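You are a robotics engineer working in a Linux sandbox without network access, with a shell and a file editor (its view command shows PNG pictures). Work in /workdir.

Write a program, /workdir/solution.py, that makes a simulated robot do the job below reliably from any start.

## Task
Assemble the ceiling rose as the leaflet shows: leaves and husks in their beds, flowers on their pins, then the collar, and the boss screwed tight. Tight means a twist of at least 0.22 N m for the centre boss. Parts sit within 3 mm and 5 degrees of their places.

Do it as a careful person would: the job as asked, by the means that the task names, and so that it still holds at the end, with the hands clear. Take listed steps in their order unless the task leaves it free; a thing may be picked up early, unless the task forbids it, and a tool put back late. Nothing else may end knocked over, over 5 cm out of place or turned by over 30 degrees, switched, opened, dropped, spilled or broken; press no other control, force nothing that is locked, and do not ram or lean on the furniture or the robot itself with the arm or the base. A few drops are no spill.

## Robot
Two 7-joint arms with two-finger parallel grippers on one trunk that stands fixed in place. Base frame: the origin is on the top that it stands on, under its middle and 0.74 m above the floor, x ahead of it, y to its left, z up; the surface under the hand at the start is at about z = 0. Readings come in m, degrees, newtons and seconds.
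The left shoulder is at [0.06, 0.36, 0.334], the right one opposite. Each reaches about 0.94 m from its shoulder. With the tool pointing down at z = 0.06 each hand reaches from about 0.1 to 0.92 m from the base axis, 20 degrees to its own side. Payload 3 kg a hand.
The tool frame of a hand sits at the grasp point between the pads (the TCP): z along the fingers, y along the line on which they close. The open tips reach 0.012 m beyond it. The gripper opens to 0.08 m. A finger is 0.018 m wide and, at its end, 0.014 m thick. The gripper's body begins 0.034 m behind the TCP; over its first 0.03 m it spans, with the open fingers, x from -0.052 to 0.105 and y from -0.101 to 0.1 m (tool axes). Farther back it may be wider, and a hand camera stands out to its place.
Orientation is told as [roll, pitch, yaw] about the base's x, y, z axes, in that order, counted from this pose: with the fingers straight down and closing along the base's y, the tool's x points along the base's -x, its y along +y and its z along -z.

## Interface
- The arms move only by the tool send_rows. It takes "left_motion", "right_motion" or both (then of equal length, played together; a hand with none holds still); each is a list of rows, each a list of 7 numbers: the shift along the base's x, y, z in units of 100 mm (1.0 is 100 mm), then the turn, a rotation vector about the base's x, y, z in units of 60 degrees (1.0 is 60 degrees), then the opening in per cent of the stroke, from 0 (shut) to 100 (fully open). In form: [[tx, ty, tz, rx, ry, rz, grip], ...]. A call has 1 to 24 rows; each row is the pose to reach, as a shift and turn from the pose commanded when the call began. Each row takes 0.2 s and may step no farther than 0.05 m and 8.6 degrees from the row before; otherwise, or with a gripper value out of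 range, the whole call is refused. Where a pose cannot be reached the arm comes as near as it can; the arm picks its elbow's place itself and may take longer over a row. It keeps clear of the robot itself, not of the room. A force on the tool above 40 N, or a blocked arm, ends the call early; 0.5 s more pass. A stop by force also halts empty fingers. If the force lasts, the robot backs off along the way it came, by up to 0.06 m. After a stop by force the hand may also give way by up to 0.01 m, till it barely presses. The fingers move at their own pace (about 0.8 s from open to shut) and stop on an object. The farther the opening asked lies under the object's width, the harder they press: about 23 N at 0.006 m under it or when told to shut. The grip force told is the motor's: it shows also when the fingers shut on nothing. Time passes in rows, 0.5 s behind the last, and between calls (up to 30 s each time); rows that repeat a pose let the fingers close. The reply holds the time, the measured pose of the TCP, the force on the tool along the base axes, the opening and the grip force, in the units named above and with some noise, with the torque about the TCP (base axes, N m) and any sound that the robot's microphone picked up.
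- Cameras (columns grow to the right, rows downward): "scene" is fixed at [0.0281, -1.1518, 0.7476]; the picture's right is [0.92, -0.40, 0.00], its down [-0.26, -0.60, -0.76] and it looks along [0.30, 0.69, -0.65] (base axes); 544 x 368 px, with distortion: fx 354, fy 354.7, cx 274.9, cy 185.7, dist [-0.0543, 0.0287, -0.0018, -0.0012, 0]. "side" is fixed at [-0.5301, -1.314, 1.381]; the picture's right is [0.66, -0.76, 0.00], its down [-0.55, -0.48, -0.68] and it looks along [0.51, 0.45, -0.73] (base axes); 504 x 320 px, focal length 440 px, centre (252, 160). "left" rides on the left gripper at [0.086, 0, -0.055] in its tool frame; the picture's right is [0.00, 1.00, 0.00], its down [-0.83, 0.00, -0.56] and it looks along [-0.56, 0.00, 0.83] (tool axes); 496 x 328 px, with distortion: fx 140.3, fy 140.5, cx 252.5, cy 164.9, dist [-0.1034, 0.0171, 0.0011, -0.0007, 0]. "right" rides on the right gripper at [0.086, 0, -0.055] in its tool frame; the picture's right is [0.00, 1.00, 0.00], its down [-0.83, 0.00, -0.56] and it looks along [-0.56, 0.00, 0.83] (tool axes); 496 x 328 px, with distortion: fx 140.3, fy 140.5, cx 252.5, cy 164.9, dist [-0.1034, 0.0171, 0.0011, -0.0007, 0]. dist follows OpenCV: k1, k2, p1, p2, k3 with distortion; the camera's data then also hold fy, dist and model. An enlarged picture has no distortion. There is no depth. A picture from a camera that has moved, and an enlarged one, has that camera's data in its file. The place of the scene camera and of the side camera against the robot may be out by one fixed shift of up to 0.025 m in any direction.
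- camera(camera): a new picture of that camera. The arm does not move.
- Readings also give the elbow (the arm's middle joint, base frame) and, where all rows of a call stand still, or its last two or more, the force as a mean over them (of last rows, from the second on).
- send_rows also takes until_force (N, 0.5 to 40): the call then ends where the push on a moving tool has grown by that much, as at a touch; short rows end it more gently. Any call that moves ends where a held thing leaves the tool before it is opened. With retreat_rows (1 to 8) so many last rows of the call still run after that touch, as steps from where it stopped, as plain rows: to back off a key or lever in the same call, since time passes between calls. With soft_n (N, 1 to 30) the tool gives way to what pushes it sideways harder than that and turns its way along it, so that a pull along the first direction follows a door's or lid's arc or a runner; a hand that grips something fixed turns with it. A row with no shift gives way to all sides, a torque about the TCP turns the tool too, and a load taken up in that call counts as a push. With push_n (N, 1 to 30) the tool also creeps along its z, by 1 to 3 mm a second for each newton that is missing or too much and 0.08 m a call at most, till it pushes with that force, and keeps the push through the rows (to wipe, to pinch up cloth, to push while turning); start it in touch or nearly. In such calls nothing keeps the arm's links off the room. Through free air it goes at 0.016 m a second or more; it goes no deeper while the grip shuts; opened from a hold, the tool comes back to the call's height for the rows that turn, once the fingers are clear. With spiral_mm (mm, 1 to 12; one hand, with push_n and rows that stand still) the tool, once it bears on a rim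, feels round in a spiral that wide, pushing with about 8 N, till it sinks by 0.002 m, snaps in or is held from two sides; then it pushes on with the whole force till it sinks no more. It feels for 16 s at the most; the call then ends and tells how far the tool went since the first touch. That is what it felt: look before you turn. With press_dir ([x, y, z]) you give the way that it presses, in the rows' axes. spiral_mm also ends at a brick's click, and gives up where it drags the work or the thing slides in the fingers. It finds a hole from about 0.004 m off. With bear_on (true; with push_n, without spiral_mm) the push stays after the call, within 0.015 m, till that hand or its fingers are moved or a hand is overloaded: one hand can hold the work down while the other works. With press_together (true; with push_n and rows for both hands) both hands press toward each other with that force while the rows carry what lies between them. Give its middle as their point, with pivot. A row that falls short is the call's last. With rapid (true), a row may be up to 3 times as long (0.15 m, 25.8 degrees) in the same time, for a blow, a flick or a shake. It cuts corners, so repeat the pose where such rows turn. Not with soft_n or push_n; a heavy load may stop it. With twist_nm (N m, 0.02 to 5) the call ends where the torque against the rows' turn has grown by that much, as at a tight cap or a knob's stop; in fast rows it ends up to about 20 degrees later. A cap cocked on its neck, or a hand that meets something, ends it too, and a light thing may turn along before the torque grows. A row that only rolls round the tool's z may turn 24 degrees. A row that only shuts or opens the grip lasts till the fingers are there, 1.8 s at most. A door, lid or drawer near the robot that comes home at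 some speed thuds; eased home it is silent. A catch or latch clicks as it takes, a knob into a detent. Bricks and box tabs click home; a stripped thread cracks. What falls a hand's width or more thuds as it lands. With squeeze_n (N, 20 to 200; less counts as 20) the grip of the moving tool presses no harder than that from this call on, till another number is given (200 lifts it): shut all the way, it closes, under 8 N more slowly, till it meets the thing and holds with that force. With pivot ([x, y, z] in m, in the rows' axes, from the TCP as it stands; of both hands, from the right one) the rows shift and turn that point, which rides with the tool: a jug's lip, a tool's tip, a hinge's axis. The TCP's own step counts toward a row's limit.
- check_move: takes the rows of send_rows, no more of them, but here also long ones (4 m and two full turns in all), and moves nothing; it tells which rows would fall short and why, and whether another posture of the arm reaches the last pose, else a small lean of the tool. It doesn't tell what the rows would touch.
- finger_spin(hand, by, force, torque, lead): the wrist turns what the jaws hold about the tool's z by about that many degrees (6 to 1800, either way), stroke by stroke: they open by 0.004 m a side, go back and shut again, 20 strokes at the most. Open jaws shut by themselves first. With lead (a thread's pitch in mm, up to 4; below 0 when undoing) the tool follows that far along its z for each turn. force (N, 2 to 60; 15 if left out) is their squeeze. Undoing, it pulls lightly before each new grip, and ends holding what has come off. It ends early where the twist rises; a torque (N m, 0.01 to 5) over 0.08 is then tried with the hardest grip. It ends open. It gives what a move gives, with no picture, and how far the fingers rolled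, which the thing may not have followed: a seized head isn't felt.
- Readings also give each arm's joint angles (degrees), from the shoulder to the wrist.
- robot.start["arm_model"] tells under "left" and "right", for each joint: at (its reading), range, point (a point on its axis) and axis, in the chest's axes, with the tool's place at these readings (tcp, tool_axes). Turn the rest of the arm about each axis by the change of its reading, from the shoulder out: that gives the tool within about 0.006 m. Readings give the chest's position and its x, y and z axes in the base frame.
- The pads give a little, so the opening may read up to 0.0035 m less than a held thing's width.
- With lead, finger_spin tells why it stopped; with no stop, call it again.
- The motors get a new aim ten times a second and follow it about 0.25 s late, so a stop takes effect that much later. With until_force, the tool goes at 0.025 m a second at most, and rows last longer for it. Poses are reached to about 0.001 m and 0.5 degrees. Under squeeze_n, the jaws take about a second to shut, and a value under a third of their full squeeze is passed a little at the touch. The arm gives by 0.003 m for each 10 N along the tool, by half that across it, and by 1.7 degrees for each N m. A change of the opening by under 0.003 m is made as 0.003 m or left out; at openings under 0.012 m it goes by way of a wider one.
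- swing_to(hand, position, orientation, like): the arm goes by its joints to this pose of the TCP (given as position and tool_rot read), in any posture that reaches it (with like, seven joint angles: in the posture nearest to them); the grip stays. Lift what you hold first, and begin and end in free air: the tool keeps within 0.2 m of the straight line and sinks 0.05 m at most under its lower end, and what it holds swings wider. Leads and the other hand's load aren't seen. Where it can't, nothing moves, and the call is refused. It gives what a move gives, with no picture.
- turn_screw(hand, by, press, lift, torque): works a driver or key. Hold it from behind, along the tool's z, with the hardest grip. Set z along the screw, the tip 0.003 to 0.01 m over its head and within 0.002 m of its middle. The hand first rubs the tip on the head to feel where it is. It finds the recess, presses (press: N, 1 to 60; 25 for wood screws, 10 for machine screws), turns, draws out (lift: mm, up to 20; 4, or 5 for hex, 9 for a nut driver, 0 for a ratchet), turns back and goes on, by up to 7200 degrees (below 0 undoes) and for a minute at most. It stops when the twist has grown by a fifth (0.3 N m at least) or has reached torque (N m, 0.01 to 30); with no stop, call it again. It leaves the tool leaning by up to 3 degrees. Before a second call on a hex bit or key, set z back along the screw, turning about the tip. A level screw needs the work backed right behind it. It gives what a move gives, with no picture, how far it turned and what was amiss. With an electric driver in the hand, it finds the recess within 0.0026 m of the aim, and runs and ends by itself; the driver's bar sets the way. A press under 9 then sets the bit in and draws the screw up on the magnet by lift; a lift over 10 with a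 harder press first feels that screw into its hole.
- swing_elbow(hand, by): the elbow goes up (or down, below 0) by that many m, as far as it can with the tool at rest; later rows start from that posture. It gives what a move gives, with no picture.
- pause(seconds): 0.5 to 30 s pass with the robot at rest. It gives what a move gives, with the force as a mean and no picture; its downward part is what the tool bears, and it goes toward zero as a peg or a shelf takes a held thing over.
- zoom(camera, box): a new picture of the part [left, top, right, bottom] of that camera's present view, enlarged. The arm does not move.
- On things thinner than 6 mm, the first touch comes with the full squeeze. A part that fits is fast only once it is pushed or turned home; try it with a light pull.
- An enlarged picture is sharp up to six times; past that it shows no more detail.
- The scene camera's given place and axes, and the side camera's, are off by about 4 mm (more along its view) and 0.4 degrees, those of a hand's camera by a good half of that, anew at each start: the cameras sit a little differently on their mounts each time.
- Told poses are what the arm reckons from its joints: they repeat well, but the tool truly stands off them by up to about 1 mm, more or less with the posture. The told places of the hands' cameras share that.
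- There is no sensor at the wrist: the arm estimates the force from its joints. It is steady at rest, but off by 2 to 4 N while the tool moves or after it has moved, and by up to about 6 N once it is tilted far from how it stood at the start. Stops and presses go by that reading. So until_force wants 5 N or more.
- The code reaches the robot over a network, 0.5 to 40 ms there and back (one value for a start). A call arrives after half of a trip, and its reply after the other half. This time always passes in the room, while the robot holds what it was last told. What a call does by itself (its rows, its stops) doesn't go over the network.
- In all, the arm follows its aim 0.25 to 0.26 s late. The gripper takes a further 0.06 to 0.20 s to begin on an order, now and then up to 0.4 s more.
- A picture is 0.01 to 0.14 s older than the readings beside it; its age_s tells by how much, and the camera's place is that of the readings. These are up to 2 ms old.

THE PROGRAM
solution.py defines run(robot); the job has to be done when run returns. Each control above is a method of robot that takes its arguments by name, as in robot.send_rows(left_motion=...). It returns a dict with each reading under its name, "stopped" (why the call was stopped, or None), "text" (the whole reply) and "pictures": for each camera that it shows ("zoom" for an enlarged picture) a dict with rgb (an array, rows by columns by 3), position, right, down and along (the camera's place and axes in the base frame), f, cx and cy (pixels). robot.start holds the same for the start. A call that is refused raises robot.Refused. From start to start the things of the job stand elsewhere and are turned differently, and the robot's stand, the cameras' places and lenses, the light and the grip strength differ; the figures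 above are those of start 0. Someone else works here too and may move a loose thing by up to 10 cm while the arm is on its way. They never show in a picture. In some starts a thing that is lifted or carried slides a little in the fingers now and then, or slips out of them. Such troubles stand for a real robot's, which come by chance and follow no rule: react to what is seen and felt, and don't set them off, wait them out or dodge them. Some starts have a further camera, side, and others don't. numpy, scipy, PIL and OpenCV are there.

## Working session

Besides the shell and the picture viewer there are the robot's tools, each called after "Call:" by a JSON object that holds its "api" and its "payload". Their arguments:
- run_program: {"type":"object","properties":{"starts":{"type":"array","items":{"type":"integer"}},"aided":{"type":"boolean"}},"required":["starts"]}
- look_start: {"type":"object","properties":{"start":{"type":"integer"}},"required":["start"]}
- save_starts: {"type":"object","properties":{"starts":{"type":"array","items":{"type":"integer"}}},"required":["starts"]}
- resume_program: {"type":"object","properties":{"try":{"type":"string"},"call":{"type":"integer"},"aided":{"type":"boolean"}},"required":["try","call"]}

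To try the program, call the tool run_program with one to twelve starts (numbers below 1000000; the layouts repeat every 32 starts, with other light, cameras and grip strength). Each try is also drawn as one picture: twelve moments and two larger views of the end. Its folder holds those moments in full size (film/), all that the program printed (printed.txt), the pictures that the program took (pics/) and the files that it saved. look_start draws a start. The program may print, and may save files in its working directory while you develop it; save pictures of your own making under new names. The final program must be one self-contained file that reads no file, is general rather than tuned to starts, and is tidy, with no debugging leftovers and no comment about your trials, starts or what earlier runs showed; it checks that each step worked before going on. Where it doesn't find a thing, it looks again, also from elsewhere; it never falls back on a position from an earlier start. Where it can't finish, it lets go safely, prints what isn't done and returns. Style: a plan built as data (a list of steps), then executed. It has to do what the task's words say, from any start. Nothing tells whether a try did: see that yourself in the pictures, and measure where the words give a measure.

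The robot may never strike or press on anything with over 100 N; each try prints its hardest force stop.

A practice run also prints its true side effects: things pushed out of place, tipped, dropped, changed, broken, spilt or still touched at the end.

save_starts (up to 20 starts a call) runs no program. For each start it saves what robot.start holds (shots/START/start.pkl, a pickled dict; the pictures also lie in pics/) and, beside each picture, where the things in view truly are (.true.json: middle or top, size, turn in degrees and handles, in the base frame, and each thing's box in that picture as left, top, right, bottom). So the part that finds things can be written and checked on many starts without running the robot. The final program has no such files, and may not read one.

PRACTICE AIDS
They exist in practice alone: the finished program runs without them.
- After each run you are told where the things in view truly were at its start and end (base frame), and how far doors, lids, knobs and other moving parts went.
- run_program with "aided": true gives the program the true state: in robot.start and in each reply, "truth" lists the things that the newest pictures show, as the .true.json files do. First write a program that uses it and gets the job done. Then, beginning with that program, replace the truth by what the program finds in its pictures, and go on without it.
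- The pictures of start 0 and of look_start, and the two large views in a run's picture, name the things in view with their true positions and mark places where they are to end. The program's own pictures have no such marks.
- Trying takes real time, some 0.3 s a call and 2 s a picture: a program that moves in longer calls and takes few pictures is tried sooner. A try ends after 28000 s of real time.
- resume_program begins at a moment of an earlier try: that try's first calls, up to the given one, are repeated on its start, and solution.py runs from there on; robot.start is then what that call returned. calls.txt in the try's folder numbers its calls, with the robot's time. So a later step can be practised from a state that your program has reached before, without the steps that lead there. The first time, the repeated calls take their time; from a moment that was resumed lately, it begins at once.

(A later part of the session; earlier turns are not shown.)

```bash
cd /workdir/dev && cat src/10_base.py src/20_shapes.py
```

```text
"""Assemble the ceiling rose: leaves, husks, flowers, collar and boss.

The job is a list of steps (make_plan) that run() carries out in order. Things
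are found with the hand cameras by fitting their outlines to the pictures, and
the arms move along paths that are checked against all that has been seen.
Lengths are in metres and angles in degrees, unless a table says millimetres.
A pose is a 4 x 4 matrix in the base frame.
"""
from copy import copy
from dataclasses import dataclass, field, replace
from functools import cached_property, partial
from itertools import chain, islice, product

import cv2
import numpy as np
from scipy.spatial import ConvexHull
from scipy.spatial.transform import Rotation

MM = 0.001
AMPLE = 0.025


class Setback(Exception):
    """An attempt has failed in a way that another attempt may make good."""


class Lost(Setback):
    """A part has gone astray, near the pose that it is given with."""

    def __init__(self, part, how):
        super().__init__(f"a {part.kind.name} {how}")
        self.spot = part.middle()


# ------------------------------------------------------------------ geometry

def rot(axis, degrees):
    """Rotation matrices about axis 0, 1 or 2, for one angle or an array."""
    angle = np.radians(np.asarray(degrees, float))
    i, j = (axis + 1) % 3, (axis + 2) % 3
    matrix = np.zeros(angle.shape + (3, 3))
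    matrix[..., axis, axis] = 1
    matrix[..., i, i] = matrix[..., j, j] = np.cos(angle)
    matrix[..., j, i] = np.sin(angle)
    matrix[..., i, j] = -np.sin(angle)
    return matrix


def frame(position=(0, 0, 0), axes=np.eye(3)):
    pose = np.eye(4)
    pose[:3, :3], pose[:3, 3] = axes, position
    return pose


def inverse(pose):
    return frame(-pose[:3, :3].T @ pose[:3, 3], pose[:3, :3].T)


def carry(pose, points):
    """Points given in a pose's own frame, in the frame that the pose is in."""
    return np.asarray(points, float) @ pose[:3, :3].T + pose[:3, 3]


def raised(pose, height):
    return frame((0, 0, height)) @ pose


def spun(pose, degrees):
    return pose @ frame(axes=rot(2, degrees))


def nudged(pose, step):
    """A pose after a step in its own axes: a shift (mm) and a turn (degrees)."""
    return pose @ frame(step[:3] * MM, cv2.Rodrigues(np.radians(step[3:]))[0])


def step_between(pose, other):
    """The step that nudges one pose to the other."""
    change = inverse(pose) @ other
    turn = Rotation.from_matrix(change[:3, :3]).as_rotvec(degrees=True)
    return np.r_[change[:3, 3] / MM, turn]


def heading(vector):
    return np.degrees(np.arctan2(vector[1], vector[0]))


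def length(vectors):
    return np.linalg.norm(vectors, axis=-1)


def unit(vectors):
    return vectors / np.maximum(length(vectors), 1e-12)[..., None]


def apart(pose, other):
    """How far two poses are from each other, seen from above."""
    return length(pose[:2, 3] - other[:2, 3])


def tilt(pose):
    return np.degrees(np.arccos(np.clip(pose[2, 2], -1, 1)))


def between(pose, other, shares):
    """Poses on the straight way from one pose to another."""
    return [nudged(pose, step_between(pose, other) * share) for share in shares]


class Solid:
    """The convex hull of some points, as a thing to keep clear of."""

    def __init__(self, points):
        self.points = np.asarray(points, float)
        faces = np.unique(ConvexHull(self.points).equations[:, :3].round(3), axis=0)
        self.normals = unit(np.concatenate([faces, faces[abs(faces[:, 2]) < 0.5] + (0, 0, 1)]))
        self.offsets = (self.points @ self.normals.T).max(axis=0)
        self.low, self.high = self.points.min(axis=0), self.points.max(axis=0)


def clearance(balls, solids):
    """The gap, up to AMPLE, between some solids and each set of balls (x, y, z, radius)."""
    middles, radii = balls[..., :3].reshape(-1, 3), balls[..., 3].ravel()
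    low, high = middles.T - radii - AMPLE, middles.T + radii + AMPLE
    gaps = np.full(len(radii), AMPLE)
    for solid in solids:
        near = np.flatnonzero(((high > solid.low[:, None]) & (low < solid.high[:, None])).all(axis=0))
        beyond = (middles[near] @ solid.normals.T - solid.offsets).max(axis=1)
        gaps[near] = np.minimum(gaps[near], beyond - radii[near])
    return gaps.reshape(balls.shape[:-1]).min(axis=-1, initial=AMPLE)


def carry_balls(poses, balls):
    """Balls given in a pose's own frame, for one pose or an array of poses."""
    poses = np.asarray(poses)
    middles = balls[:, :3] @ np.swapaxes(poses[..., :3, :3], -1, -2) + poses[..., None, :3, 3]
    return np.concatenate([middles, 0 * middles[..., :1] + balls[:, 3:]], axis=-1)


# ------------------------------------------------------------------- the kit
# A part's frame is in the middle of its underside. Its surface is a stack of
# rings with equally many points. The tables of this section are in mm.

def blade(edge):
    """A leaf-like part from rows of x, half width, edge height, rib height."""
    edge = np.array(edge, float)
    half = np.concatenate([np.linspace(a, b, int((b[0] - a[0]) / 3) + 1, endpoint=False)
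                           for a, b in zip(edge, edge[1:])] + [edge[-1:]])
    across = np.array([[1, share, 1, 1] for share in (-0.6, -0.2, 0.2, 0.6)])
    x, y, side, rib = np.concatenate([half * [1, -1, 1, 1], edge[-1] * across,
                                      half[::-1], edge[0] * across[::-1]]).T
    rings = [(0, 0 * side), (1, 0 * side), (1, side / 3), (1, side * 2 / 3), (1, side),
             (0.6, 0.3 * side + 0.7 * rib), (0, rib)]
    return np.array([np.c_[x, y * share, z] for share, z in rings]) * MM


def rosette(petals, rings):
    """A round part from rows of radius, height, and what both lose between petals."""
    angle = np.radians(np.arange(0, 360, 5.0))
    swell = np.abs(np.cos(petals * angle / 2))
    notch = 1 - swell ** 0.7
    return np.array([np.c_[(r - dr * notch) * np.cos(angle), (r - dr * notch) * np.sin(angle),
                           z - dz * notch] for r, z, dr, dz in rings]) * MM


def turned(profile, count=72):
    """A round surface from rows of radius and height."""
    return np.array([ring(radius, height, count) for radius, height in profile])


def ring(radius, height, count=16):
    return rot(2, np.arange(count) * 360 / count) @ (radius, 0, height) * MM


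def drum(radius, top):
    return np.concatenate([ring(radius, 0), ring(radius, top)])


def mirrored(half):
    """The corners of a shape, from those on one side of its x axis."""
    half = np.array(half, float)
    return np.concatenate([half * (1, -1, 1), half[::-1]]) * MM


def prism(half, top):
    return np.concatenate([mirrored([(x, y, z) for x, y in half]) for z in (0, top)])


def block(xs, ys, zs):
    return np.array(list(product(xs, ys, zs))) * MM


def crease(corners, spacing=1.5):
    """Points and directions along a closed line that is bright on its left and dark on its right."""
    return np.array([(point, unit(end - start)) for start, end in zip(corners, np.roll(corners, -1, axis=0))
                     for point in np.linspace(start, end, int(length(end - start) / MM / spacing) + 3)[1:-1]])


@dataclass(eq=False)
class Kind:
    name: str
    count: int
    pink: bool
    repeats: int         # how often it looks the same in one turn
    entry: float         # from how far over its place it has to go straight down
    waist: float         # the height of its middle
    grips: list          # x, turn, setback, width, height of the fingertips, and a cost
    spans: list          # where fingers can hold it in any attitude: x, their way of closing, and the width
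    bulk: list           # clouds of points whose hulls hold it
    surface: np.ndarray
    creases: list        # lines where its top meets a side
    holes: list

    @property
    def over(self):
        """The step that turns it upside down."""
        return frame((0, 0, 2 * self.waist * MM), rot(0, 180))

    @cached_property
    def corners(self):
        """The corners of its hull, from its middle."""
        points = self.surface.reshape(-1, 3)
        return points[ConvexHull(points).vertices] - (0, 0, self.waist * MM)

    def settled(self, ups):
        """Which of its directions point up in the end, if it is set down with the given ones up."""
        for stride in np.geomspace(0.08, 0.004, 120):
            foot = self.corners[(ups @ self.corners.T).argmin(axis=-1)]
            ups = unit(ups + stride * unit(np.cross(ups, np.cross(foot, ups))))
        return ups


LEAF_SURFACE = blade([
    (-52.8, 7.9, 13.4, 13.7), (-46, 8.7, 13.4, 15), (-41.5, 8.2, 13.5, 17), (-36, 10.5, 13.5, 18.3),
    (-25.7, 12.1, 13.4, 18), (-21, 11.2, 13.4, 18.3), (-15, 14, 13.6, 19.8), (-5.3, 15.5, 13.4, 19),
    (0.4, 14.2, 13.6, 19.6), (5.5, 17.4, 13.5, 20.4), (15.1, 18.8, 13.6, 19.4), (20.7, 15, 13.7, 19.7),
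    (26.5, 16.6, 13.7, 20), (37.7, 14.8, 13.4, 17), (42.1, 9.6, 13.3, 17), (47.1, 7.4, 13.5, 16),
    (52.8, 3, 13.3, 13.3)])
HUSK_SURFACE = blade([
    (-18.9, 3.9, 18.4, 18.4), (-13.4, 5, 18.4, 20.3), (-9.4, 4.9, 18.5, 21.3), (-3.5, 7, 18.7, 22.3),
    (5.9, 8.7, 18.8, 21.8), (10, 7.5, 18.7, 21.7), (13.5, 7.4, 18.8, 21.6), (18.9, 6.1, 18.9, 18.9)])
FLOWER_SURFACE = rosette(6, [
    (0, 0, 0, 0), (16.9, 0, 2.2, 0), (16.9, 4, 2.2, 0), (16.9, 9, 2.2, 0), (16.8, 12.2, 1.9, 0.5),
    (15.7, 14.6, 1.1, 2.7), (13.9, 16.2, 1.5, 2.8), (7.9, 17, 1, 2.1), (0, 15.6, 0, 0)])
COLLAR_SURFACE = rosette(12, [
    (0, 0, 0, 0), (43.6, 0, 5.4, 0), (43.6, 5.7, 5.4, 0), (40, 7, 6, 2), (20, 7, 0, 2),
    (20, 13, 0, 0), (20, 19, 0, 0), (19.9, 26, 0, 0), (0, 26, 0, 0)])
BOSS_SURFACE = turned([
    (0, 0), (17, 0), (17, 6), (17, 12), (17, 18.5), (19, 18.5), (19, 23), (15, 23), (15, 27),
    (14.5, 31.5), (10.9, 39.2), (4, 45), (2.2, 48.8), (0, 48.8)])
SPOKES = unit(ring(1, 0, 12)[:6])

LEAF = Kind("leaf", count=6, pink=False, repeats=1, entry=25, waist=9.5,
            grips=[(14, turn, 0, 38, 7, 0) for turn in (0, 180)],
            spans=[(14, (0, 1, 0), 38), (14, (0, 0, 1), 20), (-15, (0, 0, 1), 20)],
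            bulk=[prism([(-53, 8), (14.4, 19), (38, 15), (53, 3)], 19)],
            surface=LEAF_SURFACE, creases=[crease(LEAF_SURFACE[4])], holes=[])
HUSK = Kind("husk", count=6, pink=True, repeats=1, entry=25, waist=10.5,
            grips=[(x, turn, 0, 19, 7, cost) for x, cost in ((10, 0), (13, 1), (0, 4)) for turn in (0, 180)]
            + [(0, turn, 0, 38, 10, 3) for turn in (90, 270)],
            spans=[(6, (0, 1, 0), 19), (0, (1, 0, 0), 38)] + [(x, (0, 0, 1), 22) for x in (2, -9, 12)],
            bulk=[prism([(-19, 4), (8, 9.5), (19, 6)], 22)],
            surface=HUSK_SURFACE, creases=[crease(HUSK_SURFACE[4])], holes=[])
FLOWER = Kind("flower", count=6, pink=False, repeats=6, entry=25, waist=8,
              grips=[(0, turn, back, 33, tips, cost + turn % 60 / 30) for turn in range(0, 360, 30)
                     for back, tips, cost in ((0, 3.5, 0), (0, 7, 1), (3, 10, 3))],
              spans=[(0, way, 33) for way in SPOKES] + [(0, (0, 0, 1), 17)],
              bulk=[drum(17, 17)],
              surface=FLOWER_SURFACE, creases=[], holes=[crease(ring(3.5, 15.8, 48)[::-1])])
COLLAR = Kind("collar", count=1, pink=True, repeats=12, entry=50, waist=14,
              grips=[(0, turn, 0, 39, 10, 0) for turn in range(0, 360, 30)],
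              spans=[(0, way, 39) for way in SPOKES],
              bulk=[drum(44, 7), drum(20, 26)],
              surface=COLLAR_SURFACE, creases=[crease(COLLAR_SURFACE[-2], 3)],
              holes=[crease(ring(5.65, 26, 48)[::-1])])
BOSS = Kind("boss", count=1, pink=False, repeats=12, entry=20, waist=18,
            grips=[(0, turn, back, 37, tips, cost) for turn in range(0, 360, 30)
                   for back, tips, cost in ((0, 9, 0), (3, 11, 4))],
            spans=[(0, way, 37) for way in SPOKES],
            bulk=[drum(19, 23), drum(15, 49)],
            surface=BOSS_SURFACE, creases=[], holes=[])
KINDS = (LEAF, HUSK, FLOWER, COLLAR, BOSS)

# The backplate's frame lies on the table, with x along a leaf's bed.
PLATE_RADIUS, FLOOR, RIM_TOP, HUB_TOP, STUD_TOP, PIN_RADIUS = 156, 21, 26.3, 41, 82.5, 123
BED_WALLS = {0: [(24.97, 11.15), (96.41, 22.97), (121.23, 18.85), (139.17, 4.6)],
             30: [(56.03, 7.25), (87.3, 13.62), (102.04, 8.96)]}
SECTORS = range(0, 360, 60)
PINS = ring(PIN_RADIUS, 0, 12)[1::2]
PLATE_DISC = drum(PLATE_RADIUS + 2, FLOOR)
PLATE_HUB = [drum(22, HUB_TOP), drum(5, STUD_TOP)]
BEADS = [(135, 36), (149, 40)]
PLATE_TRIM = [drum(3, 39) + pin for pin in PINS] + [
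    prism(outline, RIM_TOP) @ rot(2, turn + sector).T
    for turn, wall in BED_WALLS.items() for outline in (wall, BEADS) for sector in SECTORS]
OUTER_FEET = np.concatenate([crease(mirrored([(x, y, FLOOR) for x, y in wall]) @ rot(2, turn + sector).T, 4)
                             for turn, wall in BED_WALLS.items() for sector in SECTORS])
INNER_FEET = np.stack([OUTER_FEET[:, 0] + OUTER_FEET[:, 1] @ rot(2, -90) * 2.9 * MM, -OUTER_FEET[:, 1]], axis=1)
PLATE_SURFACE = turned([(0, 0), (PLATE_RADIUS, 0), (PLATE_RADIUS, 15.3), (152.6, FLOOR), (0, FLOOR)], 180)
PIN_SURFACE = turned([(0, FLOOR), (3, FLOOR), (3, 26), (3, 31), (3, 36), (1.5, 39), (0, 39)], 8)
SEAT, COLLAR_TOP, THREAD_START, THREAD_PITCH = FLOOR + 0.5, 67.5, 76.5, 1.5

# The leaflet's frame is in the middle of its foot. It leans on a stand in front of the wall.
LEAFLET = mirrored([(0, 210, 4), (149, 210, 262)])
LEAFLET_RIM = np.array([edge for edge in crease(LEAFLET, 5) if edge[0, 2] < 0.25])
BACKDROP = [np.concatenate([LEAFLET, block((0, 200), (-210, 210), (0,))]),
            block((205, 900), (-2000, 2000), (0, 1500))]
```

```bash
cd /workdir/dev && cat src/30_view.py src/40_find.py
```

```text
# ------------------------------------------------------------------ pictures

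TINT = np.float32([1, -1.67, 0.67])
DARK = 8


class View:
    """An enlarged picture of a hand camera, with the camera's pose.

    Its tint is a mix of colours that light and shadow hardly change. It is high
    on pink plaster and low on gold, and near zero on wood and white plaster.
    """

    def __init__(self, picture, mount, cast):
        self.told = frame(picture["position"], np.c_[picture["right"], picture["down"], picture["along"]])
        self.pose, self.checked = nudged(self.told, mount), mount.any()
        self.focal, self.centre = picture["f"], np.array([picture["cx"], picture["cy"]])
        self.colours = rgb = cv2.GaussianBlur(picture["rgb"].astype(np.float32), (0, 0), 0.7) + 3
        self.shape = rgb.shape[:2]
        self.light, self.blue = np.log(rgb.sum(axis=2)), np.log(rgb[..., 2])
        skylight = np.maximum(np.log(rgb[..., 2] / rgb[..., 0]) + 0.4, 0)
        self.tint = np.float32(np.log(rgb) @ TINT + 0.2 * skylight - cast)
        self.hidden = np.zeros(self.shape, np.uint8)    # where other things are in the way

    def project(self, points):
        seen = carry(inverse(self.pose), points)
        return self.centre + self.focal * seen[..., :2] / np.maximum(seen[..., 2:], 0.01)

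    def ground(self, pixels, height=0.0):
        """The points at some height that pixels show."""
        rays = ((pixels - self.centre) / self.focal) @ self.pose[:3, :2].T + self.pose[:3, 2]
        return self.pose[:3, 3] + rays * (height - self.pose[2, 3]) / np.minimum(rays[..., 2:], -0.01)

    def pixel_size(self, point):
        """How many mm a pixel spans at a point."""
        return max(carry(inverse(self.pose), point)[2], 0.05) / self.focal / MM

    def facing(self, pose):
        """1 if the camera looks straight at a thing's top, down to -1 at its underside."""
        return unit(carry(inverse(pose), self.pose[:3, 3]))[2]

    @cached_property
    def scale(self):
        """How many mm of the table a pixel in the middle spans."""
        return self.pixel_size(self.ground(np.array(self.shape[::-1]) / 2))

    def fill(self, polygons):
        mask = np.zeros(self.shape, np.uint8)
        for polygon in polygons:
            cv2.fillConvexPoly(mask, np.round(polygon * 16).astype(np.int32), 1, cv2.LINE_8, 4)
        return mask

    def cover(self, clouds):
        """The mask of the hulls of some clouds of points."""
        return self.fill(cv2.convexHull(np.float32(self.project(points))) for points in clouds)

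    def without(self, clouds):
        """The same view, with all that some clouds of points cover counted as hidden."""
        view = copy(self)
        view.hidden = self.hidden | self.cover(clouds)
        return view

    def drops(self, blur):
        """How steeply light and tint fall along u and v, such that a plain edge gives about 1."""
        level = cv2.GaussianBlur(self.colours, (0, 0), blur + 4) + DARK
        slopes = np.gradient(cv2.GaussianBlur(self.colours, (0, 0), blur), axis=(1, 0))
        mix = -2.5 * np.hypot(blur, 1) * np.array([(1.1, 1.1, 1.1), TINT / 0.15])
        return np.dstack([cv2.transform(slope / level, mix) for slope in slopes])

    @cached_property
    def fine_drops(self):
        return self.drops(0.7)


def sample(image, pixels, outside=0):
    """An image's values at pixel places of any array shape."""
    places = np.asarray(pixels, np.float32)
    flat = places.reshape(-1, 2)
    padded = np.resize(flat, (len(flat) // 1024 + 1, 1024, 2))
    values = cv2.remap(image.astype(np.float32, copy=False), padded, None, cv2.INTER_LINEAR,
                       borderValue=(outside,) * 4)
    return values.reshape((-1,) + image.shape[2:])[:len(flat)].reshape(places.shape[:-1] + image.shape[2:])


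def morph(image, operation, pixels):
    side = int(pixels / 2) * 2 + 1
    return cv2.morphologyEx(image, operation, cv2.getStructuringElement(cv2.MORPH_ELLIPSE, (side, side)))


# ------------------------------------------------ fitting shapes to pictures
# The edges that a thing should show are rows of x, y, z in its own frame, the
# edge's normal in the picture, and what falls along that normal.

LIGHT_FALLS, TINT_FALLS, ANY_CHANGE = range(3)
OTHER_WAY = (1, 1, 1, -1, -1, 1)


def edge_rows(points, runs, change):
    return np.c_[points, unit(runs[:, ::-1] * (-1, 1)), np.full(len(points), change)]


def crease_edges(view, pose, line, change=LIGHT_FALLS):
    ends = view.project(carry(pose, [line[:, 0], line[:, 0] + line[:, 1] * MM]))
    return edge_rows(line[:, 0], ends[1] - ends[0], change)


def outline_edges(view, pose, surface, change):
    """The edges where a surface turns away from the camera, with nothing of it behind them."""
    grid = view.project(carry(pose, surface))
    ahead = np.roll(grid, -1, axis=1)
    quads = np.stack([grid[:-1], ahead[:-1], ahead[1:], grid[1:]], axis=2)
    a, b = quads[:, :, 2] - quads[:, :, 0], quads[:, :, 3] - quads[:, :, 1]
    facing = (a[..., 0] * b[..., 1] < a[..., 1] * b[..., 0]).astype(int)
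    around, upward = facing[1:] - facing[:-1], np.roll(facing, 1, axis=1) - facing
    points = np.concatenate([(surface + np.roll(surface, -1, axis=1))[1:-1][around != 0],
                             (surface[1:] + surface[:-1])[upward != 0]]) / 2
    runs = np.concatenate([((ahead - grid)[1:-1] * around[..., None])[around != 0],
                           ((grid[1:] - grid[:-1]) * upward[..., None])[upward != 0]])
    edges = edge_rows(points, runs, change)
    beyond = view.project(carry(pose, points)) + 2 * edges[:, 3:5]
    return edges[sample(view.fill(quads[facing > 0]), beyond) < 0.5]


def part_edges(kind, view, pose):
    edges = [outline_edges(view, pose, kind.surface, ANY_CHANGE)]
    if view.facing(pose) > 0.35:
        edges += [crease_edges(view, pose, line, ANY_CHANGE) for line in kind.creases]
        edges += [crease_edges(view, pose, line) for line in kind.holes]
    elif view.facing(pose) < -0.35:
        edges += [crease_edges(view, pose, line * (1, -1, 0)) for line in kind.holes]
    return np.concatenate(edges)


def held_edges(kind, offset, gap, view, pose):
    """A part's edges in a frame between the fingers, in which it has the pose offset, but for those behind them."""
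    edges = part_edges(kind, view, pose @ offset)
    edges[:, :3] = carry(offset, edges[:, :3])
    return edges[(abs(edges[:, 1]) < gap / 2 + 2 * MM) | (edges[:, 0] > 12 * MM)]


def wall_edges(view, pose, feet, height):
    """The tops and feet of those walls that face the camera: they look dark."""
    sight = unit(carry(inverse(pose), view.pose[:3, 3]) - feet[:, 0])
    feet = feet[np.cross(sight, feet[:, 1])[:, 2] > 0.2]
    rise = np.array([0, 0, height / 2 * MM, 0, 0, 0])
    middles = crease_edges(view, pose, feet) + rise
    halves = view.project(carry(pose, feet[:, 0])) - view.project(carry(pose, middles[:, :3]))
    blurred = rise * np.maximum(1.4 / abs((halves * middles[:, 3:5]).sum(axis=1, keepdims=True)), 1)
    return np.concatenate([middles + blurred, (middles - blurred) * OTHER_WAY])


def plate_edges(fittings, view, pose):
    """The plate's edges, but for those behind some clouds of points that ride on it."""
    edges = np.concatenate([
        wall_edges(view, pose, OUTER_FEET, RIM_TOP - FLOOR), wall_edges(view, pose, INNER_FEET, 2.8),
        outline_edges(view, pose, PLATE_SURFACE, TINT_FALLS) * OTHER_WAY,
        *[outline_edges(view, pose, PIN_SURFACE + pin, ANY_CHANGE) for pin in PINS]])
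    covered = view.cover(carry(pose, points) for points in fittings)
    return edges[sample(covered, view.project(carry(pose, edges[:, :3]))) < 0.5]


def leaflet_edges(view, pose):
    return crease_edges(view, pose, LEAFLET_RIM)


def in_sight(view, model, pose):
    """The edges of a model that nothing hides, and their pixels."""
    edges = model(view, pose)
    pixels = view.project(carry(pose, edges[:, :3]))
    shown = sample(view.hidden, pixels, outside=1) < 0.5
    return edges[shown], pixels[shown]


def contrast(drops, edges, pixels):
    """How plainly the picture shows each edge at some pixels."""
    slopes = sample(drops, pixels)
    light, tint = np.moveaxis(slopes[..., :2] * edges[:, 3:4] + slopes[..., 2:] * edges[:, 4:5], -1, 0)
    return np.choose(edges[:, 5].astype(int), [light, tint, np.hypot(light, 0.6 * tint) - 0.2])


def trace(view, model, pose, reach):
    """Find a model's edges within reach (mm) of where they should be.

    Gives the edges found, their pixels, and their share of those in sight.
    """
    edges, pixels = in_sight(view, model, pose)
    offsets = np.linspace(-1, 1, 41) * max(reach / view.pixel_size(pose[:3, 3]), 1.5)
    profiles = contrast(view.fine_drops, edges, pixels + offsets[:, None, None] * edges[:, 3:5])
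    peaks = profiles.argmax(axis=0)
    found = (peaks > 0) & (peaks < len(offsets) - 1) & (profiles.max(axis=0) > 0.35)
    pixels += offsets[peaks, None] * edges[:, 3:5]
    return edges[found], pixels[found], found.sum() / max(len(found), 30)


def misses(view, pose, edges, pixels):
    """How far (mm) the edges of a thing in some pose lie from their pixels."""
    offsets = view.project(carry(pose, edges[:, :3])) - pixels
    return (offsets * edges[:, 3:5]).sum(axis=1) * view.pixel_size(pose[:3, 3])


def least_misses(misses_after, step, slack, tolerance):
    """The step that leaves the least misses, with little heed to those beyond the tolerance.

    The slack tells how large each number of the step is expected to be.
    """
    stiffness = np.maximum(slack, 1e-3) ** -2.0
    for _ in range(4):
        miss = misses_after(step)
        rates = np.array([misses_after(step + probe) - miss for probe in 0.01 * np.eye(len(step))]) / 0.01
        weights = 400 / (len(miss) + 20) / (1 + (miss / tolerance) ** 2)
        step = step - np.linalg.solve(rates * weights @ rates.T + np.diag(stiffness),
                                      rates @ (weights * miss) + stiffness * step)
    return step


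def search(view, model, guesses, spread, grain):
    """The best of some poses, each shifted by up to spread along its own axes (mm)."""
    shifts = np.array(list(product(*[np.arange(-(span // grain), span // grain + 1) * grain for span in spread])))
    drops = view.drops(max(0.5 * grain / view.pixel_size(guesses[0][:3, 3]), 0.7))
    found = []
    for guess in guesses:
        edges = in_sight(view, model, guess)[0]
        plain = contrast(drops, edges, view.project(carry(guess, edges[:, :3] + shifts[:, None] * MM)))
        scores = (plain / (1 + abs(plain))).sum(axis=1) / max(len(edges), 30)
        found.append((scores.max(), guess @ frame(shifts[scores.argmax()] * MM)))
    return max(found, key=lambda entry: entry[0])[1]


def fit(views, model, pose, slack, expected=None, reaches=(2.5, 1.5, 0.8)):
    """Refine a pose. Also gives the share of the model's edges that the pictures bear out."""
    def misses_after(trial):
        return np.concatenate([misses(view, nudged(expected, trial), *seen) for view, seen in sightings])

    expected = pose if expected is None else expected
    step = step_between(expected, pose)
    for reach in reaches:
        sightings = [(view, trace(view, model, pose, reach)[:2]) for view in views]
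        step = least_misses(misses_after, step, slack, reach / 3)
        pose = nudged(expected, step)
    return pose, np.mean([trace(view, model, pose, reaches[-1])[2] for view in views])


# ------------------------------------------------------------ finding things

LYING_FLAT = (20, 20, 0, 0, 0, 20)    # the slack of a thing on the table
IN_HAND = (3, 1, 1, 0.5, 2, 8)        # the slack of a part between the fingers
GOLD, PINK = -0.18, 0.14              # the tints between which plaster is white
FLAT = 0.009                          # the relief up to which a face is not carved


def patches(view, mask, height):
    """The borders of a mask's patches: in pixels, and seen from above at some height."""
    for border in cv2.findContours(mask, cv2.RETR_EXTERNAL, cv2.CHAIN_APPROX_NONE)[0]:
        yield border[:, 0], np.float32(view.ground(border[:, 0], height)[:, :2])


def spot_plate(view):
    """Roughly where the middle of the gold disc is, or None."""
    gold = (view.tint < np.percentile(view.tint, 65) - 0.2) & (view.light > np.percentile(view.light, 20))
    best, votes = None, 60
    for _, border in patches(view, morph(np.uint8(gold), cv2.MORPH_OPEN, 5), FLOOR * MM):
        inward = unit(np.roll(border, 8, axis=0) - np.roll(border, -8, axis=0))[:, ::-1] * (1, -1)
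        for middle in (border + inward * PLATE_RADIUS * MM)[::2]:
            on_rim = abs(length(border - middle) / MM - PLATE_RADIUS) < 7
            if on_rim.sum() > votes:
                rim = np.float64(border[on_rim])
                circle = np.linalg.lstsq(np.c_[2 * rim, np.ones(len(rim))], length(rim) ** 2, rcond=None)[0]
                best, votes = np.r_[circle[:2], 0], on_rim.sum()
    return best


def find_plate(view, guess, spread, turn, fittings=PLATE_HUB):
    """The plate's pose within spread (mm) and turn of a guess, or None.

    To a camera whose mount is not checked yet, the plate may seem lifted or sunk.
    """
    model, lift = partial(plate_edges, fittings), 0 if view.checked else 16
    guesses = [raised(spun(guess, angle), height * MM)
               for angle, height in product(range(-turn, turn + 1), range(-lift, lift + 1, 8))]
    near, far = [fit([view], model, start, (spread, spread, lift, lift / 30, lift / 30, turn + 0.15), guess,
                     reaches=(3, 2, 1.5, 1, 0.8) if lift else (1.5, 1, 0.8))
                 for start in (guess, search(view, model, guesses, (spread, spread, 0), 1.5 if turn else 0.75))]
    pose, share = far if turn or far[1] > near[1] + 0.1 else near
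    return pose if share > (0.55 if turn else 0.48) else None


def find_leaflet(view, plate):
    """The pose of the leaflet, which stands behind the plate, or None."""
    guess = frame(plate[:3, 3] * (1, 1, 0) + (0.23, 0, 0))
    pose = search(view, leaflet_edges, [guess], (72, 140, 0), 7)
    pose, share = fit([view], leaflet_edges, pose, LYING_FLAT, reaches=(16, 12, 8, 4))
    return pose if share > 0.55 else None


def true_mount(views, plate):
    """The step from a camera's told pose to its true one, from its views of the plate.

    Gives that step and the plate's pose.
    """
    model, sightings = partial(plate_edges, PLATE_HUB), []
    for view in views:
        pose = find_plate(view, plate, 15, 2)
        if pose is not None:
            sightings.append((view, trace(view, model, pose, 0.8)[:2]))
    if len(sightings) < 3:
        raise Setback("too few views of the plate to check a camera's mount")

    def misses_after(step):
        pose = nudged(plate, step[6:])
        return np.concatenate([misses(view, view.pose @ inverse(nudged(view.told, step[:6])) @ pose, *seen)
                               for view, seen in sightings])

    step = np.zeros(12)
    for tolerance in (9, 1, 0.3):
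        step = least_misses(misses_after, step, (5, 5, 9, 0.5, 0.5, 0.5) + LYING_FLAT, tolerance)
    return step[:6], nudged(plate, step[6:])


def identify(view, border, pink):
    """The part that a patch on the table is, or None."""
    middle, size, angle = cv2.minAreaRect(border / MM)
    angle += 90 * (size[1] > size[0])
    best, best_share = None, 0.7
    for kind in KINDS:
        extent = np.ptp(kind.surface, axis=(0, 1)) / MM
        excess = np.sort(size)[::-1] - extent[:2]
        if kind.pink != pink or excess.min() < -9 or excess.max() > 0.7 * extent[2] + 5:
            continue
        turns = (-8, 0, 8, 172, 180, 188) if kind.repeats == 1 else np.arange(6) * 60 / kind.repeats
        guesses = [frame(np.r_[middle, 0] * MM, rot(2, angle + turn)) for turn in turns]
        model = partial(part_edges, kind)
        pose, share = fit([view], model, search(view, model, guesses, (9, 9, 0), 1.5), LYING_FLAT)
        if share > best_share:
            best, best_share = Part(kind, pose), share
    return best


def plaster(view):
    """The masks of the tints of white and of pink plaster, and how much brighter each pixel is than its ground."""
    blue = cv2.GaussianBlur(view.blue, (0, 0), 2 / view.scale)
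    gleam = view.blue - cv2.morphologyEx(blue, cv2.MORPH_OPEN, np.ones((int(55 / view.scale) + 1,) * 2))
    tint = cv2.GaussianBlur(view.tint, (0, 0), 0.7 / view.scale)
    return ((gleam > 0.7) & (GOLD < tint) & (tint < PINK), tint >= PINK), gleam


def plaster_patches(view, height):
    """The patches of plaster in full view: their borders at some height, and whether they are pink."""
    masks, gleam = plaster(view)
    inside = np.pad(np.ones(np.subtract(view.shape, 4), bool), 2)
    for pink, mask in enumerate(masks):
        shown = np.uint8((mask & (gleam > 0.3)) > view.hidden)
        for pixels, border in patches(view, morph(shown, cv2.MORPH_OPEN, 6 / view.scale), height):
            enclosed = cv2.fillPoly(np.zeros(view.shape, np.uint8), [pixels], 1) > 0
            solid = mask[enclosed].mean() > 0.83 and enclosed.sum() * view.scale ** 2 > 90
            if solid and inside[enclosed].all() and np.percentile(gleam[enclosed], 70) > 0.6:
                yield border, bool(pink)


def find_parts(view):
    """The parts that lie flat on the table."""
    return filter(None, [identify(view, *patch) for patch in plaster_patches(view, 0.012)])


def relief(view, kind, pose):
    """How uneven the shading is on that face of a part which is turned to the camera."""
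    face = kind.surface[1] + (0, 0, (1.7 * kind.waist * MM) * (view.facing(pose) > 0))
    mask = cv2.fillPoly(np.zeros(view.shape, np.uint8), [np.int32(view.project(carry(pose, face)))], 1)
    holes = view.cover(carry(pose, line[:, 0] * (1, 1, 0) + (0, 0, face[0, 2])) for line in kind.holes)
    mask = morph(np.uint8(mask > view.hidden | holes), cv2.MORPH_ERODE, 3 / view.scale + 2)
    if len(rows) < 40:
        return np.inf
    plane = np.c_[rows, columns, np.ones(len(rows))]
    shade = np.zeros(view.shape)
    shade[mask > 0] = view.light[mask > 0] - plane @ np.linalg.lstsq(plane, view.light[mask > 0], rcond=None)[0]
    fine, coarse = [cv2.GaussianBlur(shade, (0, 0), blur)[mask > 0]
                    / cv2.GaussianBlur(np.float64(mask), (0, 0), blur)[mask > 0] for blur in (0.8, 3 / view.scale)]
    return np.median(abs(fine - coarse))


def face_up(views, kind, pose):
    """A pose, or the same upside down: the outline is alike, but a top is carved and an underside flat."""
    wrong = [(relief(view, kind, pose) < FLAT) == (view.facing(pose) > 0)
             for view in views if abs(view.facing(pose)) > 0.6]
    return pose @ kind.over if kind.count > 1 and 2 * sum(wrong) > len(wrong) else pose


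def find_again(view, part):
    """An upright part that lies about where it is expected, either way round, or None."""
    model = partial(part_edges, part.kind)
    turns = (-6, 0, 6, 174, 180, 186) if part.kind.repeats == 1 else np.arange(-3, 3) * 60 / part.kind.repeats
    guess = search(view, model, [spun(part.pose, turn) for turn in turns], (6, 6, 0), 1.2)
    pose, share = fit([view], model, guess, LYING_FLAT)
    return Part(part.kind, pose) if share > 0.65 else None


def stray_map(view, kind, known):
    """For each pixel: up to 1 if a stray part may account for it, 0 if a known part covers it, else -1."""
    masks, gleam = plaster(view)
    akin = view.without(points for part in known if part.kind.pink == kind.pink for points in part.bulk()).hidden
    covered = view.without(points for part in known for points in part.bulk()).hidden
    return np.float32(np.select([masks[kind.pink] > akin, covered > 0, masks[not kind.pink]],
                                [np.clip(2 * gleam, 0.1, 1), 0, 0.1], -1))


def rough_poses(views, maps, kind, spot):
    """Poses near a spot in all attitudes, first those in which a part covers the most of some maps."""
    places = spot * (1, 1, 0) + block(range(-36, 37, 2), range(-36, 37, 2), range(8, 75, 3))
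    body, shrink = kind.surface[:, ::3].reshape(-1, 3) - (0, 0, kind.waist * MM), 4
    pixels = [(view.project(places) + 0.5) / shrink - 0.5 for view in views]
    maps = [cv2.resize(image, None, fx=1 / shrink, fy=1 / shrink, interpolation=cv2.INTER_AREA) for image in maps]
    found = []
    for yaw, lean, roll in product(range(0, 360, 15), range(0, 181, 30), range(0, 360 // kind.repeats, 30)):
        if roll and not lean % 180:
            continue
        axes = rot(2, yaw) @ rot(1, lean) @ rot(2, roll)
        scores = np.where(places[:, 2] + (body @ axes[2]).min() > -4 * MM, 0, -np.inf)
        for view, image, at in zip(views, maps, pixels):
            outline = (view.project(spot + body @ axes.T) - view.project(spot)) / shrink
            half = int(abs(outline).max()) + 1
            stamp = cv2.fillConvexPoly(np.zeros((2 * half + 1,) * 2, np.float32),
                                       cv2.convexHull(np.int32((outline + half) * 16)), 1, cv2.LINE_8, 4)
            scores += sample(cv2.filter2D(image, -1, stamp), at)
        square = not (lean % 90 or roll % 90)
        found.append((scores.max() * (1 + 0.15 * square),
                      frame(places[scores.argmax()] - axes[:, 2] * kind.waist * MM, axes)))
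    return [pose for _, pose in sorted(found, key=lambda entry: -entry[0])]


def mismatch(view, image, points):
    """How badly the outline of some points agrees with a stray map; 0 at best."""
    outline = view.cover([points]) > 0
    if not outline.any():
        return 1
    labels = cv2.connectedComponents(morph(np.uint8(image > 0.8), cv2.MORPH_OPEN, 5 / view.scale))[1]
    beyond = np.isin(labels, labels[outline]) & (labels > 0) & ~outline
    return ((image[outline] < 0).mean() + 0.5 * min(beyond.sum() / outline.sum(), 1)
            + 2 * max(0.3 - (image[outline] > 0).mean(), 0))


def find_stray(views, kind, spot, known):
    """The part that lies near a spot in any attitude, and how well several views bear that out."""
    model, maps = partial(part_edges, kind), [stray_map(view, kind, known) for view in views]
    views = [view.without([]) for view in views]
    for view, image in zip(views, maps):
        view.hidden |= morph(np.uint8(image == 0), cv2.MORPH_ERODE, 4 / view.scale)
    found = []
    for guess in rough_poses(views, maps, kind, spot)[:80]:
        pose, share = fit(views, model, guess, (9, 9, 9, 20, 20, 20), reaches=(4, 3, 2, 1.2, 0.8))
        points = carry(pose, kind.surface).reshape(-1, 3)
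        sunk = max(-points[:, 2].min() / MM - 2, 0)
        propped = (pose[2, 3] + (kind.corners @ kind.settled(pose[2, :3])).min()) / MM + kind.waist * pose[2, 2]
        found.append((share - 0.04 * sunk - 0.03 * np.clip(propped - 1, 0, 3)
                      - np.mean([mismatch(*seen, points) for seen in zip(views, maps)]), pose))
    merit, pose = max(found, key=lambda entry: entry[0])
    return Part(kind, face_up(views, kind, pose)).grounded(), merit


def boss_height(view, plate):
    """How high (mm) the boss sits on the stud, or None if it is not there."""
    model = partial(part_edges, BOSS)
    pose = search(view, model, [raised(plate, (STUD_TOP - 9) * MM)], (0, 0, 9), 1)
    pose, share = fit([view], model, pose, (0.3, 0.3, 9, 0, 0, 0))
    return pose[2, 3] / MM if share > 0.6 else None


def find_in_hand(view, tool, load, gap):
    """The pose of a held part in the tool's frame, or None. The part may have slid or swung."""
    ahead = unit(np.cross((0, 0, 1), tool[:3, 1]))
    hinge = frame(carry(tool, (0, 0, 6 * MM)), np.c_[ahead, -tool[:3, 1], np.cross(tool[:3, 1], ahead)])
    offset = inverse(hinge) @ tool @ load.pose
    model = partial(held_edges, load.kind, offset, gap)
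    outline = partial(held_edges, replace(load.kind, creases=[]), offset, gap)
    guess = search(view, model, [spun(hinge, turn) for turn in range(-15, 16, 3)], (3, 1, 0), 1)
    pose = fit([view], model, guess, IN_HAND, hinge, reaches=(2, 1.2, 0.6))[0]
    guesses = [spun(pose @ offset, turn) @ inverse(offset) for turn in np.arange(-15, 16, 1.5)]
    pose = fit([view], model, search(view, model, guesses, (0, 0, 0), 0.6), IN_HAND, hinge, reaches=(1.2, 0.6))[0]
    share = trace(view, outline, pose, 0.6)[2]
    for swing in range(-32, 33, 4) if share < 0.66 else ():
        swung = hinge @ frame((0, 0, -5 * MM), rot(1, swing))
        guess = search(view, outline, [spun(swung, turn) for turn in range(-12, 13, 4)], (10, 0, 10), 1.2)
        other, other_share = fit([view], outline, guess, (3, 1, 3, 0.5, 3, 8), reaches=(2, 1.2, 0.6))
        other_share -= 0.15 + abs(swing) / 400
        if other_share > share:
            pose, share = other, other_share
    return inverse(tool) @ pose @ offset if share > 0.3 else None
```

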